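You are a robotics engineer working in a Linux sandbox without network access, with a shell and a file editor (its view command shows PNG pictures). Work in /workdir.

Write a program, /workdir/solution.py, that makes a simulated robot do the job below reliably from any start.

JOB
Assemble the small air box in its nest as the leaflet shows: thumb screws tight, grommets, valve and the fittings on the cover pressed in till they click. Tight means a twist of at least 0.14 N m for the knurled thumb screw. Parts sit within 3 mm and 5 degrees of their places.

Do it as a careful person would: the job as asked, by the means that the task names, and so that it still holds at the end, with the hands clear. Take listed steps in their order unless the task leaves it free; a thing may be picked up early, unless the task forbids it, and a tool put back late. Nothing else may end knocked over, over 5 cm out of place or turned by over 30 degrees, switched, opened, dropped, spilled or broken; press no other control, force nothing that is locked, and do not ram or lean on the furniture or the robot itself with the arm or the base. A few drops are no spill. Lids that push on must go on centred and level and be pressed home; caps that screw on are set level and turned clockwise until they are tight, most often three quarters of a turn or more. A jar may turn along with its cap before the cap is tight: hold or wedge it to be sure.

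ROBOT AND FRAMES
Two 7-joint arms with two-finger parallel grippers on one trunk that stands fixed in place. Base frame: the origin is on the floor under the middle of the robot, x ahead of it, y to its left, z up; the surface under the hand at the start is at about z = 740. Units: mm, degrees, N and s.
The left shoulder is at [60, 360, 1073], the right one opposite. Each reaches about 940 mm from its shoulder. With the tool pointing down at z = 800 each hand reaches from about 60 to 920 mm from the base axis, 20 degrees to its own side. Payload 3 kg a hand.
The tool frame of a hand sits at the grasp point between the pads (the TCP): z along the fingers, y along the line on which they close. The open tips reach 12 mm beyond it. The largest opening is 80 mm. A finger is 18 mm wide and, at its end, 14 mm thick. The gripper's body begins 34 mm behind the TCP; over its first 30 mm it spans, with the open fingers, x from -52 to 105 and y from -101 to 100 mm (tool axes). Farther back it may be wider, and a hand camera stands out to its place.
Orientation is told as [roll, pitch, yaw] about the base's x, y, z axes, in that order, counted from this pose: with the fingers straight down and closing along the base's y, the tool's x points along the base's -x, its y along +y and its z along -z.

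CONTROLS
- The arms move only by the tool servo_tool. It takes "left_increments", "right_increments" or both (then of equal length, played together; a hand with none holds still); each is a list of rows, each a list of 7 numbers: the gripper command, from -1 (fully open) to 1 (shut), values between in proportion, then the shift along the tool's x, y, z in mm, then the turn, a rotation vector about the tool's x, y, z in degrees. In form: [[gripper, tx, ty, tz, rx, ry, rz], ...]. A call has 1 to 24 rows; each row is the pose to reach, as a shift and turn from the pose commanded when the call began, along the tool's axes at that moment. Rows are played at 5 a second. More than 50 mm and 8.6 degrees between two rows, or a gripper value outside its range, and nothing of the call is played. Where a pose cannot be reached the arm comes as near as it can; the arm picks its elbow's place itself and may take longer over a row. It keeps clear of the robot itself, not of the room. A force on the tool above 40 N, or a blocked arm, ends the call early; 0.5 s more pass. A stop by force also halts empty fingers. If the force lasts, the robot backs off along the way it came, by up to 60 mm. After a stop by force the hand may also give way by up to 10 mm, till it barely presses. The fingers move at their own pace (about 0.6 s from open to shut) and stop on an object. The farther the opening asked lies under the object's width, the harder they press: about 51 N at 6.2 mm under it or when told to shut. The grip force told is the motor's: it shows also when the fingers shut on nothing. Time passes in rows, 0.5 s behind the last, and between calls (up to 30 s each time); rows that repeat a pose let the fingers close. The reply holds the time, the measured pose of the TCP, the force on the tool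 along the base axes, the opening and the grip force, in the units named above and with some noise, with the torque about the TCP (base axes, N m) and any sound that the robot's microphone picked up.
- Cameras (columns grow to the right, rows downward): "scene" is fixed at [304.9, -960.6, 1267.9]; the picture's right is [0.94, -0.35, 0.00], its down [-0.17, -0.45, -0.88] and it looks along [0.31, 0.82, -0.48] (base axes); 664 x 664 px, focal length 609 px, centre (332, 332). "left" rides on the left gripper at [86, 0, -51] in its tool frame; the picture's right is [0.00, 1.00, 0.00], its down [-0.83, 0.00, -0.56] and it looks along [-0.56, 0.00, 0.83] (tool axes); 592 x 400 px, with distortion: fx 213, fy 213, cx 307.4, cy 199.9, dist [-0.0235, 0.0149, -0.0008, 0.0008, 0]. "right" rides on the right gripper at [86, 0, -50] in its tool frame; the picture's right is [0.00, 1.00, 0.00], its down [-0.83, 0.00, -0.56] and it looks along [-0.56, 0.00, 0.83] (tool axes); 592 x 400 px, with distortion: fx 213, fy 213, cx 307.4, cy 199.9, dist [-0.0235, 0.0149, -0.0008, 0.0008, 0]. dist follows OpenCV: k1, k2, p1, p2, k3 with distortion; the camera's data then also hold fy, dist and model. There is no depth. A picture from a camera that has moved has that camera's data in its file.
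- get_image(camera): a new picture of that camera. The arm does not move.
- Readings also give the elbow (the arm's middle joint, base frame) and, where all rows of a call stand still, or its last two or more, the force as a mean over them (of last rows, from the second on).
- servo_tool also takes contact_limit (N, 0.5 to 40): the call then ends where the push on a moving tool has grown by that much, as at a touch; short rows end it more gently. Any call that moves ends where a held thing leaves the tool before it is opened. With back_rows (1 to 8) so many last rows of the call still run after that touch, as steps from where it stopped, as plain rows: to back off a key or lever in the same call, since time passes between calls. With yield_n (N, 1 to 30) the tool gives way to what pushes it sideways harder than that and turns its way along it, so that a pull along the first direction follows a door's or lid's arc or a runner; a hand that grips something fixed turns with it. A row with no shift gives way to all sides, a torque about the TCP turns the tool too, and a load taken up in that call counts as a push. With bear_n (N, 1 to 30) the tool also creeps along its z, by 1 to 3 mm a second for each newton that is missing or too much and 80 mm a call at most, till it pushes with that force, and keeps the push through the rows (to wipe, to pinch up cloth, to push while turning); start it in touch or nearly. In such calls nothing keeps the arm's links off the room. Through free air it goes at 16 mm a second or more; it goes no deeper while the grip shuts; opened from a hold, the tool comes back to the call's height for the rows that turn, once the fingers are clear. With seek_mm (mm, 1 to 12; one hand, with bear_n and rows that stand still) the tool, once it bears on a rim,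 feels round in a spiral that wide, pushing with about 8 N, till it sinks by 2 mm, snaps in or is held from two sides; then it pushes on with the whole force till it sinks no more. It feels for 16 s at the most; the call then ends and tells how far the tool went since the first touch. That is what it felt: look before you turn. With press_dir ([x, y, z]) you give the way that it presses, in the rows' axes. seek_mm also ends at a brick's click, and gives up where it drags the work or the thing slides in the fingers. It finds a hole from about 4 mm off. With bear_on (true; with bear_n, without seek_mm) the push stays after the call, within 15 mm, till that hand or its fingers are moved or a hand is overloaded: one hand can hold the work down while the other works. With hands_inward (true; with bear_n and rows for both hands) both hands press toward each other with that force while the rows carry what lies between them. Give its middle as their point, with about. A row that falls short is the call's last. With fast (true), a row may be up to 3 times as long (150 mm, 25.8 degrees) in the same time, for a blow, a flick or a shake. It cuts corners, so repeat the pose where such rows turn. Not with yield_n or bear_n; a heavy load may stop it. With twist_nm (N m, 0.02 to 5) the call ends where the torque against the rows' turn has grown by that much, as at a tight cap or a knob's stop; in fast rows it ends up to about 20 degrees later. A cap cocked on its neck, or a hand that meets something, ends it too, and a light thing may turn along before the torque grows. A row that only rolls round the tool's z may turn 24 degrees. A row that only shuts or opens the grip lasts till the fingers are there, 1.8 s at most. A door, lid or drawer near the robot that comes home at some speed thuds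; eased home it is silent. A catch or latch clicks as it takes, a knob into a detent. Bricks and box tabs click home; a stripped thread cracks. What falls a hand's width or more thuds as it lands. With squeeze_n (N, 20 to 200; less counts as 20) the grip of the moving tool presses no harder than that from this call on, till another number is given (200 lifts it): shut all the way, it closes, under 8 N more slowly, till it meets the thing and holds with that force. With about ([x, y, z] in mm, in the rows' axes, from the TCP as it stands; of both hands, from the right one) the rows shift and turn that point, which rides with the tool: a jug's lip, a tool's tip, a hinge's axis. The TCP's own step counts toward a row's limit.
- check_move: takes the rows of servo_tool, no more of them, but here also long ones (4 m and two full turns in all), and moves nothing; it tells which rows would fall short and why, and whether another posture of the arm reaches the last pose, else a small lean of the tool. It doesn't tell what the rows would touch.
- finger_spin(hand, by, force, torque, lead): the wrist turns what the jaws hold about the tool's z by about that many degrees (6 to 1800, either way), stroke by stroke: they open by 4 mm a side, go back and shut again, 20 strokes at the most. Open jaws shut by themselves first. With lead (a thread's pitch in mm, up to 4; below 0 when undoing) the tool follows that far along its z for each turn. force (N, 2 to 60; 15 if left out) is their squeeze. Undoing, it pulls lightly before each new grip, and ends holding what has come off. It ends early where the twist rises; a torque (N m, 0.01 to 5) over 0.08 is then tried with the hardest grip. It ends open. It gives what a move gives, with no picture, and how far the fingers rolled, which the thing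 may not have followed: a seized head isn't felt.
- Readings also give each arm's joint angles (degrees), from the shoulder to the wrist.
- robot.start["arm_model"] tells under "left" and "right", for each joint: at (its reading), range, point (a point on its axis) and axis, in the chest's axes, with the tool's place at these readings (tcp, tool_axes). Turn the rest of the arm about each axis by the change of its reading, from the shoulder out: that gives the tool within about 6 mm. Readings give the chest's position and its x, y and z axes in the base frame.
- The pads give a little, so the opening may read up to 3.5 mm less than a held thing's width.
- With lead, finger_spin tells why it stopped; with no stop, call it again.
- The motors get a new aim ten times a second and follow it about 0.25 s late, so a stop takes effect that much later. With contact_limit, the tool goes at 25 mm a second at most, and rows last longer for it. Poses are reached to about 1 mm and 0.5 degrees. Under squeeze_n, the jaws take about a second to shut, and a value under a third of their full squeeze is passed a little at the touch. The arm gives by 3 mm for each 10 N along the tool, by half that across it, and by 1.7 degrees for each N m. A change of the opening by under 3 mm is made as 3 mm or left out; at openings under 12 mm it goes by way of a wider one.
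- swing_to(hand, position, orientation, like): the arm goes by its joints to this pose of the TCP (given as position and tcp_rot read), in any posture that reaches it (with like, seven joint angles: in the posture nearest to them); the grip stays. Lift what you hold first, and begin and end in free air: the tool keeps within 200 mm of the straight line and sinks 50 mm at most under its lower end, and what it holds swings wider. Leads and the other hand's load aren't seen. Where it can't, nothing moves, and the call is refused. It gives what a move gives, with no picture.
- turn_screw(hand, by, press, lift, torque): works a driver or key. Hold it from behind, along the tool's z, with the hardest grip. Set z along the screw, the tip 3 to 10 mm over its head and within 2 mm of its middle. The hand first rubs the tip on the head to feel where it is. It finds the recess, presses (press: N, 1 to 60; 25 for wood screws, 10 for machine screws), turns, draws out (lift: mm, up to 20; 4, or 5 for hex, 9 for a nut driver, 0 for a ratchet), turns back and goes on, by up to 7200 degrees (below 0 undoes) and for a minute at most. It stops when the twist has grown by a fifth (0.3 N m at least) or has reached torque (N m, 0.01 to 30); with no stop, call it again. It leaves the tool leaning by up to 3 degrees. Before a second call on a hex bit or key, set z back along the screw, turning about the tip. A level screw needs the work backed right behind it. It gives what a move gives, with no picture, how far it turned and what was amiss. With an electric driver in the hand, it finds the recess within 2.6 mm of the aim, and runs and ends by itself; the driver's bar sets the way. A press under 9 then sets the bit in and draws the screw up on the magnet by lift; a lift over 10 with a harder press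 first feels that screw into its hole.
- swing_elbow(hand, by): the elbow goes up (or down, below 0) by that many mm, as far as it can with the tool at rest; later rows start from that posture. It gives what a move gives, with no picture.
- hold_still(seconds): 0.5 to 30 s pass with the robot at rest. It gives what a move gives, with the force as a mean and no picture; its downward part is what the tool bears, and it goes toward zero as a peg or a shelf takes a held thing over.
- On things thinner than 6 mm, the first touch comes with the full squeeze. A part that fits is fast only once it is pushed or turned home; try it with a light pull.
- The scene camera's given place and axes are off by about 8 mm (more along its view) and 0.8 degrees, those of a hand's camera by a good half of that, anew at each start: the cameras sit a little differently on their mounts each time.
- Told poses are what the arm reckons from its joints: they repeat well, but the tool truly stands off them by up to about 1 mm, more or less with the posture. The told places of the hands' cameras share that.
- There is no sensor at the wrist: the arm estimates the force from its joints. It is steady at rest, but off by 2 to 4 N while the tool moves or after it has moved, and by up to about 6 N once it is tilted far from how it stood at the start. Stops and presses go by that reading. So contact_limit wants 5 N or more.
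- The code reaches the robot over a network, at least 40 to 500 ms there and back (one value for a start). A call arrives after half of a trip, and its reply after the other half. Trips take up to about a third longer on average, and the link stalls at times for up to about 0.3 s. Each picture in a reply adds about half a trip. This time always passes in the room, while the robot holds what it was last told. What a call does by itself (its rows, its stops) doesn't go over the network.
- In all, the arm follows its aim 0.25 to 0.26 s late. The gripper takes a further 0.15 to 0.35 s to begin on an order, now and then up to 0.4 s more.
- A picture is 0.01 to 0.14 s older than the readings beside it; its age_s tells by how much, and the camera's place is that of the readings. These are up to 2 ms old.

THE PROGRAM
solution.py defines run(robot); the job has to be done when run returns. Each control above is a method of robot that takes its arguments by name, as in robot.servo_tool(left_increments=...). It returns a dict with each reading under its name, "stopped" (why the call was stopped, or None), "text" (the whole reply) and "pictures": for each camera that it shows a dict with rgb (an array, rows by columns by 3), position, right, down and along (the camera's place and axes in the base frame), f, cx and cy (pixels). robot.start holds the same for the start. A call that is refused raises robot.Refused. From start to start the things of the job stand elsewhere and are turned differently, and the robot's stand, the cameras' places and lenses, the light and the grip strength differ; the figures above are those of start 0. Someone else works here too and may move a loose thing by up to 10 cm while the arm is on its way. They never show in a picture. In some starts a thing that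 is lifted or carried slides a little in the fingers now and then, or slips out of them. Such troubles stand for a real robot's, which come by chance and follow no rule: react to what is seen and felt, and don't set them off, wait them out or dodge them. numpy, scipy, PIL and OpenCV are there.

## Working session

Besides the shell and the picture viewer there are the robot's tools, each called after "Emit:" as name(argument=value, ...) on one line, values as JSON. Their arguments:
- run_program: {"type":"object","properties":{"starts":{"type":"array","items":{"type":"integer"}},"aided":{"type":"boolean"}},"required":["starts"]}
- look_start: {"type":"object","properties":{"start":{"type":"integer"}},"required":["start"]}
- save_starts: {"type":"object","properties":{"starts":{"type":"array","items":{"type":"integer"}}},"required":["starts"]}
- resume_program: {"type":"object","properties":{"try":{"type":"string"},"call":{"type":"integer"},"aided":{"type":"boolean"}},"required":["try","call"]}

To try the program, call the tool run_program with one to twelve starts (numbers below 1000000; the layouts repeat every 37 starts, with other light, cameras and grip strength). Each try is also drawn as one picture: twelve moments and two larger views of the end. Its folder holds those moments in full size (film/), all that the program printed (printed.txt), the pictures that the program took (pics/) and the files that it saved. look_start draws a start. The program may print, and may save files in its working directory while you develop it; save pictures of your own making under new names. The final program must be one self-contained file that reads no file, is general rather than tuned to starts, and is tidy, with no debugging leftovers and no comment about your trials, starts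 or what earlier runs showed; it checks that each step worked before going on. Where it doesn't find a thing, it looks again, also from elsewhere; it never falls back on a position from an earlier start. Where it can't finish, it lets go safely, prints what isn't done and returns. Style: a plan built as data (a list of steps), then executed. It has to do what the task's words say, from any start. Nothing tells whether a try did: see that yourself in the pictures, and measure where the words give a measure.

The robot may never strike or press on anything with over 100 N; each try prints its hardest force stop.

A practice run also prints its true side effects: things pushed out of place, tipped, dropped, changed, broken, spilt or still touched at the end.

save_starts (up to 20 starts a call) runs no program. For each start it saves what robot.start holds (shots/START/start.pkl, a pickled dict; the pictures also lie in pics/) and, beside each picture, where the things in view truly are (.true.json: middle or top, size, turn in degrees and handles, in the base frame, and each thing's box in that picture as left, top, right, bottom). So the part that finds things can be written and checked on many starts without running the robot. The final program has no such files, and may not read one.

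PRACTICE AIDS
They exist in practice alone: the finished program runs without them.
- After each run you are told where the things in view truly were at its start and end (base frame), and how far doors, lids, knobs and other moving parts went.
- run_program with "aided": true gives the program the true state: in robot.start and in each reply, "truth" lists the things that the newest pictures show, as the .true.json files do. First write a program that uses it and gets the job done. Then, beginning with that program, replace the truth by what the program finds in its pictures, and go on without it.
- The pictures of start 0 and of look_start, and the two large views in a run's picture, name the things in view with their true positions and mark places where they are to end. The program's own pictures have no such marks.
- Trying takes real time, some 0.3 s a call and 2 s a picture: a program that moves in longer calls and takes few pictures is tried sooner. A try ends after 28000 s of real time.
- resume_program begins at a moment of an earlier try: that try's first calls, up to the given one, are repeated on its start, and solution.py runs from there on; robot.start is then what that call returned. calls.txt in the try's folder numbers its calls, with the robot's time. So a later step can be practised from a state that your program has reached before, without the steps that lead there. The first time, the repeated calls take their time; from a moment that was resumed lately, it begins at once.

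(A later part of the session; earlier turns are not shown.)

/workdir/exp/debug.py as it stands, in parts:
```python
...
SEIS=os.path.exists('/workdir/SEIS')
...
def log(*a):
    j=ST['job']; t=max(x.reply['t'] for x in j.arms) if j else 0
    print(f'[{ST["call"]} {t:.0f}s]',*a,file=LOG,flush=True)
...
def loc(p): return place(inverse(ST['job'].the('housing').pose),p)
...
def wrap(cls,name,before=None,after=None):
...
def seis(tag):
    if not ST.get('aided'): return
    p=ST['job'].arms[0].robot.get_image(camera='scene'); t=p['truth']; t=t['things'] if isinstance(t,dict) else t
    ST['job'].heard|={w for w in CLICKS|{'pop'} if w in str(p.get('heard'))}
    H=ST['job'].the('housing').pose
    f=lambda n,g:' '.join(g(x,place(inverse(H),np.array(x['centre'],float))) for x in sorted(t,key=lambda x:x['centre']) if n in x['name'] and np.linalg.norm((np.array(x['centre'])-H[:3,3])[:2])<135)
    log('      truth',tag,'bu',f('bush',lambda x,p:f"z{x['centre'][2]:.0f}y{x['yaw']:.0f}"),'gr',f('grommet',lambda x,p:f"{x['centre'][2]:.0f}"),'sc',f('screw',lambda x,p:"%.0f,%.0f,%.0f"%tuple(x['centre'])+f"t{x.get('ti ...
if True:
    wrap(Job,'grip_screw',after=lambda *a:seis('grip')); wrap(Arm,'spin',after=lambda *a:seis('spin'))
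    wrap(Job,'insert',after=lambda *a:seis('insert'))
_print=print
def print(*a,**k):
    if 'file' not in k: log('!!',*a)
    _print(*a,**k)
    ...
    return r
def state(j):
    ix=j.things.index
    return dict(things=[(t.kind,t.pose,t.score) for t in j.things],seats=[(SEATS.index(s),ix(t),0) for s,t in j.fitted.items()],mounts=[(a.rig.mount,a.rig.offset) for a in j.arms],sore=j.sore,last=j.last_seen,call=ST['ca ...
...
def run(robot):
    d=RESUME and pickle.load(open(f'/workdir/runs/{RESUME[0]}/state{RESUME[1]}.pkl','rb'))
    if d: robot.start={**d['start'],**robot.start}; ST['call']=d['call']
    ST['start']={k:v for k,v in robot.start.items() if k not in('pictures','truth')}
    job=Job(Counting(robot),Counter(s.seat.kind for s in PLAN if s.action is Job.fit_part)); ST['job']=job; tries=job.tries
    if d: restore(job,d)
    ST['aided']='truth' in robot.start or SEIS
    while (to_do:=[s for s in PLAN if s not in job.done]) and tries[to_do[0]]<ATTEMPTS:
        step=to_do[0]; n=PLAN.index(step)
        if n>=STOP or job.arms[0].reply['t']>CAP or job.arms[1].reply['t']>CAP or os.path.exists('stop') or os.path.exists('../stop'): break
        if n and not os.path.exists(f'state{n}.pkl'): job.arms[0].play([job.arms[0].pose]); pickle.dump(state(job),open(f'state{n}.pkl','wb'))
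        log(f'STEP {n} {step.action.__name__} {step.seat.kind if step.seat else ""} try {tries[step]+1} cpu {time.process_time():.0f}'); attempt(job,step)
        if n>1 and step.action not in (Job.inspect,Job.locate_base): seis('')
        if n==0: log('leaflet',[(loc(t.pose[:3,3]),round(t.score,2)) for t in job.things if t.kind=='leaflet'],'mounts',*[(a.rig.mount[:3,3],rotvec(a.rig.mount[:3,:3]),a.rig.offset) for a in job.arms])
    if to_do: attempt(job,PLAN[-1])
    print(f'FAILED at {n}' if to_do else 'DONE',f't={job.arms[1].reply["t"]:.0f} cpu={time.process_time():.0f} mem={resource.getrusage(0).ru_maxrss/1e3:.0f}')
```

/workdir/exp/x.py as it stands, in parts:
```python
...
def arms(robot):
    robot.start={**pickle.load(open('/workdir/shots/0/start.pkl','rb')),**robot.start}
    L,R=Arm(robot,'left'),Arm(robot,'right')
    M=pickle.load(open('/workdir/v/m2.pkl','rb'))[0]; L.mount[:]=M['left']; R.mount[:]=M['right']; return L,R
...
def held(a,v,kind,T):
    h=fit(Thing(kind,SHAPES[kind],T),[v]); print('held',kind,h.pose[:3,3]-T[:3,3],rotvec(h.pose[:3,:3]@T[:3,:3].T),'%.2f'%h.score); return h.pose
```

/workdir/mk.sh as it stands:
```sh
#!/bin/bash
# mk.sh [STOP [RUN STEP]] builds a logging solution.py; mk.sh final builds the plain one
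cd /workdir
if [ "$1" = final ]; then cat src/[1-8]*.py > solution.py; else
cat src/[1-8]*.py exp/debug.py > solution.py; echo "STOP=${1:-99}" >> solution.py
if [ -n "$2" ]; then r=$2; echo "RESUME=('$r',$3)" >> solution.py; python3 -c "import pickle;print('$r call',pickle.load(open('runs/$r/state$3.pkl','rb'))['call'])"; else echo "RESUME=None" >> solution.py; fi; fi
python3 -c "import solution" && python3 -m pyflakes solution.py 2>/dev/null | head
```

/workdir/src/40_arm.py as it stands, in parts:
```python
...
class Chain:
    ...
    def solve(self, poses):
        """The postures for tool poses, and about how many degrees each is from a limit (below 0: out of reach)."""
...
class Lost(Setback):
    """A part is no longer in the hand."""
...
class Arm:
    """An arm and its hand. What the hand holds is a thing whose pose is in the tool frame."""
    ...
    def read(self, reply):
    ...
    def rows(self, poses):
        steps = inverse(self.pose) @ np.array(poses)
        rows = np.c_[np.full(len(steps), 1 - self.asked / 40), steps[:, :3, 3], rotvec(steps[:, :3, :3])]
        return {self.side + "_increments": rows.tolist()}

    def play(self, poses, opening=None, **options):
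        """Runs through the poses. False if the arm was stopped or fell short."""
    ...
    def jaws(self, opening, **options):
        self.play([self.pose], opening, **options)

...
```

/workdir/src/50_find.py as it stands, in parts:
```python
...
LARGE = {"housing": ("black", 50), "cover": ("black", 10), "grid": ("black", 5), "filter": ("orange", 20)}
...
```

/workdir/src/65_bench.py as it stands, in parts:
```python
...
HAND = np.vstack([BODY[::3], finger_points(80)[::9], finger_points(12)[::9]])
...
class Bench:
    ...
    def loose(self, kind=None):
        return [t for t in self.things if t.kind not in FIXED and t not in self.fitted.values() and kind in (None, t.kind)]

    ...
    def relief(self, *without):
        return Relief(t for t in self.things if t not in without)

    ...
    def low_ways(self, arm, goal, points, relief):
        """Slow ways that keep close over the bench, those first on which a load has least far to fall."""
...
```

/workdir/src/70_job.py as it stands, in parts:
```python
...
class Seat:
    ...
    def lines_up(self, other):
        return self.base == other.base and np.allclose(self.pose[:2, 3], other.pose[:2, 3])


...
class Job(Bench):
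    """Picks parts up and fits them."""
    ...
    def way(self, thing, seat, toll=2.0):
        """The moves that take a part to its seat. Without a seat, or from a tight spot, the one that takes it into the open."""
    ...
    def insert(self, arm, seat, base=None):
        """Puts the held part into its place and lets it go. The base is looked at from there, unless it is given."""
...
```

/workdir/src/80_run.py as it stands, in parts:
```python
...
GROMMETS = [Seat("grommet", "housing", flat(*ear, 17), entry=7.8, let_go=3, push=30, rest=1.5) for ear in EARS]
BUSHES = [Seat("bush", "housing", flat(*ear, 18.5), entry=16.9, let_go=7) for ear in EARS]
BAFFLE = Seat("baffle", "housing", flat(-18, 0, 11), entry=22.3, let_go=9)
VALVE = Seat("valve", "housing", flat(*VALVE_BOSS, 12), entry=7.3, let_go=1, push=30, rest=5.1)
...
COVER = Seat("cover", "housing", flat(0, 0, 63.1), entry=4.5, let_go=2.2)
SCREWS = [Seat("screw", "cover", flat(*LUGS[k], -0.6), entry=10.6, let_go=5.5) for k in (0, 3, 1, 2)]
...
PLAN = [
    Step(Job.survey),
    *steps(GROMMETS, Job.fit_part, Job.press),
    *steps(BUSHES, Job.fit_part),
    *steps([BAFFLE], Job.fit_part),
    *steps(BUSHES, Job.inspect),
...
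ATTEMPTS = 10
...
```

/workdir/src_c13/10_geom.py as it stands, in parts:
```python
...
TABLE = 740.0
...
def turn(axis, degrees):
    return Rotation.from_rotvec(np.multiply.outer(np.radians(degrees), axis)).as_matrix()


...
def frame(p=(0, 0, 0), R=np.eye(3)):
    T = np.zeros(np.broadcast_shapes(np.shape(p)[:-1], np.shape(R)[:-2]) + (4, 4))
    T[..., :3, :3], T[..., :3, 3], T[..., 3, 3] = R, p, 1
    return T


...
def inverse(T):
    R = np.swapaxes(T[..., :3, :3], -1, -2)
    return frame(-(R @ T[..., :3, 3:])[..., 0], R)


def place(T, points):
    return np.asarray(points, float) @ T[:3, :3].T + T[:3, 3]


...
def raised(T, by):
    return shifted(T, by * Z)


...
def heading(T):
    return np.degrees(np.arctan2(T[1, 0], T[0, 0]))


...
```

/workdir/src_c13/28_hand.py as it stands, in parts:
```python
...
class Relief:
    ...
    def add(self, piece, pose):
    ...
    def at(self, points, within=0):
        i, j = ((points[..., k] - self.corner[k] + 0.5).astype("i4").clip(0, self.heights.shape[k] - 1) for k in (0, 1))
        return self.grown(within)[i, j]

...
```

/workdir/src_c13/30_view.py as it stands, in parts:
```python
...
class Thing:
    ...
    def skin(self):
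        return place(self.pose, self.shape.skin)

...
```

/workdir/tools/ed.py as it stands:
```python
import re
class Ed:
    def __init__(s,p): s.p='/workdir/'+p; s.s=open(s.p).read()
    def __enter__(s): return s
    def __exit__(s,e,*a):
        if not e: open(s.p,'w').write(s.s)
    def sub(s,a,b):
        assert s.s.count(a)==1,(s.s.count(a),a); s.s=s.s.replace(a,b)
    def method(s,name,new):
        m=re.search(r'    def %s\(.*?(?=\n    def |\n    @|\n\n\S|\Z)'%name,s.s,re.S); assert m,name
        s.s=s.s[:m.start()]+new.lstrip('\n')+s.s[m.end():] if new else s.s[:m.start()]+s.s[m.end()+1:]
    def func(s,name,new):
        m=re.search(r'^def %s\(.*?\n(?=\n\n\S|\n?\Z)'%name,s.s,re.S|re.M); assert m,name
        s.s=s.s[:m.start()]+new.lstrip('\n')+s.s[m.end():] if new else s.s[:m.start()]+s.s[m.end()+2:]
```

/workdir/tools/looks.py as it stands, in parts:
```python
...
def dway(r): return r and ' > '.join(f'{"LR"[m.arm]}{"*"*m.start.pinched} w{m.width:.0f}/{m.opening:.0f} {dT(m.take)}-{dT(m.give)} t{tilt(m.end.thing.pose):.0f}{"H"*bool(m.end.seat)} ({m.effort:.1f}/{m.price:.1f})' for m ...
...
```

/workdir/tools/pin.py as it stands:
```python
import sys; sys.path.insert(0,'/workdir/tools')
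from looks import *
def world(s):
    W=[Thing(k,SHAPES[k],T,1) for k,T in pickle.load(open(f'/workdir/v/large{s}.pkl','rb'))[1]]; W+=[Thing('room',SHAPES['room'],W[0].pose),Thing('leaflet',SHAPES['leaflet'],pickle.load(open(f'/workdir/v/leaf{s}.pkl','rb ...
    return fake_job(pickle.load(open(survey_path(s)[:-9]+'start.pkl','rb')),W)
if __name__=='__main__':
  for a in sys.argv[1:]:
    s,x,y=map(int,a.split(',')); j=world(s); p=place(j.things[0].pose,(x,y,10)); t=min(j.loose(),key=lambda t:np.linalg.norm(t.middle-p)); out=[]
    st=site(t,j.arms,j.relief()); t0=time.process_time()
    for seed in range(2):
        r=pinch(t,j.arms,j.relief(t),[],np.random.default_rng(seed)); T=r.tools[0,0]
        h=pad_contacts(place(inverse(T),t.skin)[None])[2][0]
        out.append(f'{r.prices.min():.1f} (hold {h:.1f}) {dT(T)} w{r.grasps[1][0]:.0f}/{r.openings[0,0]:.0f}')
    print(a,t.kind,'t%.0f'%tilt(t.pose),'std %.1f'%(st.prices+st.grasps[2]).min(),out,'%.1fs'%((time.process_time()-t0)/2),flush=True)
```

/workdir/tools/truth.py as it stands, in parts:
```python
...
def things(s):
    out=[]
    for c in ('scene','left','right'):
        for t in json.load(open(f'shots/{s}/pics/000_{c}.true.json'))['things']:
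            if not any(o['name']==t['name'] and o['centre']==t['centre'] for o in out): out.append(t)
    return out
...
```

```bash
cd /workdir; sed -i 's/entry=22.3, let_go=9)/entry=22.3, let_go=12)/' src/80_run.py; for d in runs/052_*; do echo -n "$d pops $(grep -c 'heard.*pop' $d/log.txt): "; awk '/STEP/{p=($0~/press grommet/); if(p)printf "| "} p&&/bear/{printf "%s ",substr($3,5,3)} p&&/heard/{printf "%s ",$4} p&&/stopped/{printf "STOP "}' $d/log.txt; echo; done; grep -B12 -A3 'heard.*pop' runs/052_*/log.txt | cut -c1-200 | head -60
```

```text
runs/052_start148 pops 0: | snap STOP (30 | snap (30 
runs/052_start149 pops 1: | snap (30 | snap STOP (30 | snap (30 | | | | | snap STOP (30 
runs/052_start150 pops 0: | snap (30 | snap (30 | snap STOP (30 
runs/052_start151 pops 0: | snap STOP (30 | snap (30 | snap (30 
runs/052_start152 pops 0: | snap (30 | snap STOP (30 
runs/052_start153 pops 0: | snap (30 | snap (30 | snap (30 
runs/052_start154 pops 0: | snap (30 | snap (30 | snap (30 | (30 (15 STOP (8, (15 STOP (8, (15 STOP (8, 
runs/052_start155 pops 0: | snap (30 | snap STOP (30 | snap (30 
runs/052_start156 pops 0: | snap STOP (30 | snap (30 | snap (30 
runs/052_start157 pops 1: | snap (30 | snap (30 | snap (30 | | | | | snap (30 
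runs/052_start149/log.txt-[665 993s]       swing_elbow
runs/052_start149/log.txt-[672 1011s]   measured cover[ 424.8 -340.2  769. ] t0 s0.65 local [ 289.9 -134.9   29. ] moved 0.6 0 (was s0.60)
runs/052_start149/log.txt-[672 1011s]   way R w44/58 u15y77-u15y180 t0H (0.2/0.3)
runs/052_start149/log.txt-[675 1018s]     sighted housing [ 0.3 -0.4 -0.1] -0.1 s0.73 n1
runs/052_start149/log.txt-[676 1018s]       swing_elbow
runs/052_start149/log.txt-[682 1029s]     feel -0.4 z793.2 xy[0.8 0.4] 
runs/052_start149/log.txt-[685 1033s]     grip True w45.8/44.0 gf44.4
runs/052_start149/log.txt-[687 1034s]     load [ 0.6  0.2 -0.2] [ 0.2 -0.1 -0.1] s0.60 w45.8 gf44.3
runs/052_start149/log.txt-[687 1034s]   insert
runs/052_start149/log.txt-[690 1040s]     load [-0.5 -0.  -0.4] [-0.  -0.2  0.1] s0.57 w45.8 gf44.6
runs/052_start149/log.txt-[691 1042s]     feel -0.2 z862.5 xy[ 0.6 -0.2] 
runs/052_start149/log.txt-[694 1046s]     feel 1.8 z856.0 xy[-0.1 -0.3] 
runs/052_start149/log.txt:[695 1046s]      heard pop
runs/052_start149/log.txt-[696 1049s]   released at [ 0.6  0.1 63.9] tilt 0.3
runs/052_start149/log.txt-[697 1049s]       truth insert bu z771y-31 z766y72 z771y-152 gr 766 766 sc 673,-72,765t6 co 560,-51,832 ho 
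runs/052_start149/log.txt-[703 1054s]       swing_elbow
--
runs/052_start157/log.txt-[1048 1539s]   way R w21/35 d0y45-d0y-0 t0H (0.1/0.1)
runs/052_start157/log.txt-[1049 1539s]       swing_elbow
runs/052_start157/log.txt-[1050 1541s]       swing_elbow
runs/052_start157/log.txt-[1054 1549s]     feel 0.2 z787.0 xy[0.2 0.2] 
runs/052_start157/log.txt-[1057 1552s]     grip True w20.7/21.3 gf34.8
runs/052_start157/log.txt-[1059 1554s]     load [-0.4  0.2  0.2] [-0.5 -0.8  0. ] s0.49 w20.7 gf34.7
runs/052_start157/log.txt-[1059 1554s]   insert
runs/052_start157/log.txt-[1062 1558s]     load [-0.4 -0.2 -0. ] [0.4 0.6 0.1] s0.60 w20.7 gf34.7
runs/052_start157/log.txt-[1062 1558s]     sighted cover [ 0.4 -0.1  0.5] -0.0 s0.53 n1
runs/052_start157/log.txt-[1066 1563s]     feel 0.3 z860.5 xy[0.  0.1] 
runs/052_start157/log.txt-[1067 1565s]     feel 0.2 z850.8 xy[ 0.1 -0.3] 
runs/052_start157/log.txt-[1068 1565s]     load [-0.1 -0.1  0.1] [-0.1 -0.7  0. ] s0.53 w20.7 gf34.5
runs/052_start157/log.txt:[1069 1565s]      heard pop
runs/052_start157/log.txt-[1070 1567s]   released at [70.3 77.7 67.1] tilt 0.6
runs/052_start157/log.txt-[1071 1567s]       truth insert bu z771y45 z771y24 z746y65 gr 766 766 749 sc 637,-120,824t0 co 561,-50,832 ho 
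runs/052_start157/log.txt-[1072 1567s]       truth  bu z771y45 z771y24 z746y65 gr 766 766 749 sc 637,-120,824t0 co 561,-50,832 ho 
```

```bash
cd /workdir; export OMP_NUM_THREADS=1 OPENBLAS_NUM_THREADS=1; cat > tools/baf.py <<'E'
from pin import *
np.set_printoptions(precision=0)
for s in map(int,sys.argv[1:]):
    j=world(s); H=j.things[0].pose; t0=time.process_time()
    for t in j.loose('grommet')+j.loose('bush'): j.things.remove(t)
    if not j.loose('baffle'): print(s,'none'); continue
    t=j.loose('baffle')[0]; w=j.way(t,BAFFLE)
    if not w or len(w)>1 or w[0].price>3: print(s,t.middle,'yaw %.0f'%heading(t.pose),dway(w),'%.1fs'%(time.process_time()-t0),flush=True)
    if s in (0,2,5):
        for yaw in (0,50,90,160,250):
            R=turn(Z,yaw)@turn(Y,72); p=t.middle*(1,1,0) if yaw>60 else np.array((400,-200,0))
            t.pose=frame(p+Z*(TABLE-np.min(t.shape.skin@R[2])),R); print('   lying',p,yaw,dway(j.way(t,BAFFLE)),flush=True)
E
cat tools/all.sh; time bash tools/all.sh tools/baf.py
```

```text
export OMP_NUM_THREADS=1 OPENBLAS_NUM_THREADS=1; cd /workdir; (python3 $1 $(seq 0 2 36) > /tmp/o1 2>&1 &  python3 $1 $(seq 1 2 36) >/tmp/o2 2>&1; wait); cat /tmp/o1 /tmp/o2 | sort -n -s | tr -s ' '
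Traceback (most recent call last):
 File "/workdir/tools/baf.py", line 4, in <module>
 j=world(s); H=j.things[0].pose; t0=time.process_time()
 File "/workdir/tools/pin.py", line 4, in world
 W=[Thing(k,SHAPES[k],T,1) for k,T in pickle.load(open(f'/workdir/v/large{s}.pkl','rb'))[1]]; W+=[Thing('room',SHAPES['room'],W[0].pose),Thing('leaflet',SHAPES['leaflet'],pickle.load(open(f'/workdir/v/leaf{s}.pkl','rb')))]; W+=[Thing(k,SHAPES[k],T,sc) for k,T,sc in pickle.load(open(f'/workdir/v/small{s}.pkl','rb'))]
 ~~~~~~^^^
KeyError: 'trays'
Traceback (most recent call last):
 File "/workdir/tools/baf.py", line 4, in <module>
 j=world(s); H=j.things[0].pose; t0=time.process_time()
 File "/workdir/tools/pin.py", line 4, in world
 W=[Thing(k,SHAPES[k],T,1) for k,T in pickle.load(open(f'/workdir/v/large{s}.pkl','rb'))[1]]; W+=[Thing('room',SHAPES['room'],W[0].pose),Thing('leaflet',SHAPES['leaflet'],pickle.load(open(f'/workdir/v/leaf{s}.pkl','rb')))]; W+=[Thing(k,SHAPES[k],T,sc) for k,T,sc in pickle.load(open(f'/workdir/v/small{s}.pkl','rb'))]
 ~~~~~~^^^
KeyError: 'trays'
real	0m1.360s
user	0m2.431s
sys	0m0.154s
```

```bash
cd /workdir; export OMP_NUM_THREADS=1 OPENBLAS_NUM_THREADS=1; sed -i "s/W=\[Thing(k,SHAPES\[k\],T,1) for k,T in pickle.load(open(f'\/workdir\/v\/large{s}.pkl','rb'))\[1\]\]/W=[Thing(k,SHAPES[k],T,1) for k,T in pickle.load(open(f'\/workdir\/v\/large{s}.pkl','rb'))[1] for k in [k.replace('trays','nest')]]/" tools/pin.py; time bash tools/all.sh tools/baf.py
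```

```text
 lying [ 400 -200 0] 0 R w39/53 u42y0-d30y-120 t0 (4.7/6.4) > L w12/26 d0y-30-u0y180 t0H (0.1/0.1)
 lying [ 400 -200 0] 50 L w39/53 u42y50-d30y-120 t0 (5.7/7.4) > L w12/26 d0y-30-u0y180 t0H (0.1/0.1)
 lying [ 407. -192. 0.] 90 R w39/53 u57y90-d15y90 t0H (5.1/6.7)
 lying [ 407. -182. 0.] 160 R w39/53 u57y160-d15y90 t0H (6.1/7.7)
 lying [ 397. -178. 0.] 250 R w39/53 u57y-110-d15y90 t0H (5.2/6.7)
 lying [ 400 -200 0] 0 None
 lying [ 400 -200 0] 50 None
 lying [ 407. -192. 0.] 90 L w39/53 u42y90-d30y-90 t0 (4.8/5.7) > R w12/26 d0y180-u0y-0 t0H (0.1/0.1)
 lying [ 407. -182. 0.] 160 R w39/47 u57y160-d15y90 t0H (6.5/8.1)
 lying [ 397. -178. 0.] 250 None
 lying [ 400 -200 0] 0 R w39/53 u42y0-d30y90 t0 (5.1/6.0) > L w12/26 d0y-0-d0y0 t0H (0.1/0.1)
 lying [ 400 -200 0] 50 R w39/53 u57y50-d15y90 t0H (6.1/6.7)
 lying [ 407. -192. 0.] 90 R w39/53 u57y90-d15y90 t0H (5.1/5.7)
 lying [ 407. -182. 0.] 160 R w39/53 u57y160-d15y90 t0H (6.1/6.7)
 lying [ 397. -178. 0.] 250 R w39/47 u42y-110-d30y90 t0 (5.4/6.3) > L w12/26 d0y-0-d0y0 t0H (0.1/0.1)
2 [ 904. -227. 751.] yaw 113 R w2/16 u46r6y-157-u45y180 t0 (4.3/4.9) > R w12/26 d0y180-u0y-0 t0H (0.1/0.1) 3.0s
5 [ 924. -331. 751.] yaw -1 R w39/53 u30y179-u30y-90 t0H (5.4/6.2) 3.0s
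16 [ 925. -171. 751.] yaw 43 R w39/53 u60y-137-u60y180 t0 (9.6/14.7) > R w12/26 d0y90-d0y180 t0H (0.1/0.1) 2.7s
33 [ 890. -244. 751.] yaw 48 R w12/26 u18r18y138-u0y0 t0H (4.4/4.4) 0.2s
real	0m41.144s
user	1m3.438s
sys	0m0.553s
```

```bash
cd /workdir; cat > /tmp/e2.py <<'E'
import sys; sys.path.insert(0,'/workdir/tools')
from ed import Ed
with Ed('exp/debug.py') as e:
    e.sub("def state(j):",'''try: START=int(os.getcwd().split('start')[-1])
except ValueError: START=0
GROUP={9:'A',8:'B',7:'C'}.get(START//100000)      # stress runs: parts are dropped on purpose
KINDS={'A':('grommet','bush','baffle','valve'),'B':('grid','filter','cover','screw','bung','elbow','sensor','straightener','cap'),'C':('baffle','valve','grid','filter','cover','straightener','cap')}.get(GROUP)
NAME={'grid':'grid','filter':'filter','cap':'cap'}
RNG=np.random.default_rng(START)
def truth_of(kind):
    if not ST.get('aided'): return
    p=ST['job'].arms[0].robot.get_image(camera='scene'); t=p['truth']; t=t['things'] if isinstance(t,dict) else t
    log('      TRUTH',*[f"{x['name']}{loc(np.array(x['centre'],float)).round()}t{x.get('tilt')}" for x in t if kind in x['name']])
if GROUP:
    CAP=2300; ATTEMPTS=5; _follow=Arm.follow
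    def follow(arm,poses,opening=None):
        if arm.held and ST.get('drop')==arm.held.kind and sys._getframe(1).f_code.co_name=='go':
            ST['drop']=None; k=min(int(RNG.uniform(0.1,1.25)*len(poses)),len(poses)); poses=poses+poses[-1:]*3; w=arm.opening+10
            arm.play(poses[:max(k-6,1)]); rows=arm.rows(poses[max(k-6,1):k+3])
            for r in rows[arm.side+'_increments'][-3:]: r[0]=1-w/40
            arm.read(arm.robot.servo_tool(**rows)); arm.jaws(w); log('  DROPPED',arm.held.kind,'at',loc(place(arm.pose,arm.held.middle)),f'{k}/{len(poses)-3}'); truth_of(arm.held.kind)
            raise Lost('dropped on purpose')
        return _follow(arm,poses,opening)
    Arm.follow=follow
def state(j):''')
    e.sub('''    ST['aided']='truth' in robot.start or SEIS
''','''    ST['aided']='truth' in robot.start or SEIS
    if GROUP: job.done|={s for s in PLAN if s.seat and (s.seat.kind not in KINDS or s.action in(Job.start_screw,Job.tighten,Job.inspect) or s.seat in SCREWS[2:])}; dropped=set()
''')
    e.sub('''        log(f'STEP {n} ''','''        if GROUP and step.action is Job.fit_part and step not in dropped:
            dropped.add(step); ST['drop']=step.seat.kind if RNG.random()<(1 if step.seat.kind=='baffle' else 0.6) else None
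        log(f'STEP {n} ''')
    e.sub('''        if n>1 and step.action not in (Job.inspect,Job.locate_base): seis('')
''','''        if GROUP and step.seat and step not in job.done and tries[step]>=ATTEMPTS and step.seat is not COVER:
            log('!! GIVEN UP',step); truth_of(step.seat.kind); job.done|={s for s in PLAN if s.seat and s.seat.lines_up(step.seat) and s.seat.kind not in LARGE or s is step}
        if n>1 and not GROUP and step.action not in (Job.inspect,Job.locate_base): seis('')
''')
    e.sub('''if True:
    wrap(Job,'grip_screw',after=lambda *a:seis('grip')); wrap(Arm,'spin',after=lambda *a:seis('spin'))
    wrap(Job,'insert',after=lambda *a:seis('insert'))
''','''wrap(Job,'grip_screw',after=lambda *a:seis('grip')); wrap(Arm,'spin',after=lambda *a:seis('spin'))
wrap(Job,'insert',after=lambda *a:GROUP or seis('insert'))
''')
E
python3 /tmp/e2.py; ./mk.sh; python3 - <<'E'
for g,ls in ((9,(2,5,16,33,10,11)),(8,(12,13,14,15,17))):
    print([next(s for s in range(g*100000,g*100000+99) if s%37==l) for l in ls])
E
cat > /tmp/t.py <<'E'
import sys; sys.path.insert(0,'/workdir/tools')
from pin import *
for s in (2,9,16):
    j=world(s); H=j.things[0].pose
    for t in j.loose('grommet')[:2]+j.loose('cover'):
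        seat=GROMMETS[0] if t.kind=='grommet' else COVER
        w=j.way(t,seat); m=w[0]; arm=j.arms[m.arm]; arm.told=raised(m.take,35); arm.held=t.at(inverse(m.grasp)); j.things.remove(t)
        t0=time.process_time(); goal=raised(m.give,20); W=j.low_ways(arm,goal,np.vstack([HAND,arm.held.skin[::5]]),j.relief())
        print(s,t.kind,'%.2fs'%(time.process_time()-t0),[len(p) for p in W],[round(arm.chain.solve(p)[1].min()) for p in W]); print(place(inverse(H),W[0][:,:3,3]).round().T.astype(int)[:,::2]); arm.held=None
E
python3 /tmp/t.py; free -m; df -h /workdir | tail -1
```

```text
[900027, 900030, 900004, 900021, 900035, 900036]
[800026, 800027, 800028, 800029, 800031]
2 grommet 0.09s [28, 18, 17, 34, 53, 44, 50, 56] [7, 24, 26, 20, 6, 8, 7, 7]
[[-263 -258 -253 -248 -244 -239 -234 -229 -224 -219 -213 -186 -159 -132]
 [ 250  211  172  133   94   56   17  -22  -61 -100 -133 -104  -76  -48]
 [  78   50   50   50   50   44   44   44   44   44   44   44   55   83]]
2 grommet 0.09s [30, 24, 24, 21, 19, 29, 30, 55] [9, 8, 8, 16, 16, 9, 16, 11]
[[ 193  202  211  195  155  116   77   38   -2  -41  -80 -119 -147 -135 -123]
 [ -40  -79 -117 -135 -135 -135 -135 -135 -135 -135 -135 -135 -127  -90  -53]
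 [  55   49   54   50   57   57   50   54   82   85   81   53   45   73   94]]
2 cover 0.09s [19, 22, 24, 30, 41, 47, 47, 59] [27, 26, 27, 26, -2, -26, -17, -19]
[[ 385  347  309  272  234  197  159  121   84   46]
 [-105  -93  -81  -70  -58  -46  -34  -23  -11    1]
 [  89   78   91  115  129  129  129  128  128  139]]
9 grommet 0.09s [15, 15, 24, 32, 50, 46, 49, 56] [19, 19, 15, 19, -1, -18, -17, -19]
[[-318 -289 -261 -232 -204 -175 -147 -118]
 [ 160  132  105   77   49   21   -6  -34]
 [  55   50   44   45   48   65   81   94]]
9 grommet 0.08s [14, 14, 24, 31, 43, 50, 47, 53] [28, 30, 15, 27, -17, -1, -17, -17]
[[-264 -247 -231 -214 -187 -159 -132]
 [ 171  135   99   64   36    8  -20]
 [  55   44   45   44   44   67   86]]
9 cover 0.11s [19, 20, 25, 28, 40, 45, 46, 58] [22, 21, 22, 21, 21, 16, 9, 18]
[[ 345  312  279  246  212  179  146  113   79   46]
 [-177 -157 -137 -117  -98  -78  -58  -38  -18    1]
 [  89   80  108  122  123  125  126  128  128  139]]
16 grommet 0.08s [10, 10, 20, 27, 46, 41, 44, 50] [28, 29, 13, 22, 12, 15, 21, 15]
[[-229 -212 -185 -158 -131]
 [  97   62   35    7  -20]
 [  55   54   47   67   86]]
16 grommet 0.08s [10, 9, 17, 22, 36, 42, 43, 48] [20, 24, 25, 22, 21, 15, 5, 14]
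[[-241 -212 -185 -158 -131]
 [-111 -132 -104  -76  -48]
 [  55   44   47   56   84]]
16 cover 0.09s [14, 16, 22, 23, 35, 40, 41, 53] [24, 23, 22, 22, -14, -30, -51, -30]
[[ 253  221  189  157  125   94   62]
 [-129 -109  -89  -70  -50  -30  -10]
 [  99  127  128  128  128  128  128]]
               total        used        free      shared  buff/cache   available
Mem:            3984         384        3302          13         519        3600
Swap:              0           0           0
/dev/vda        252G  2.9G   79G   4% /
```

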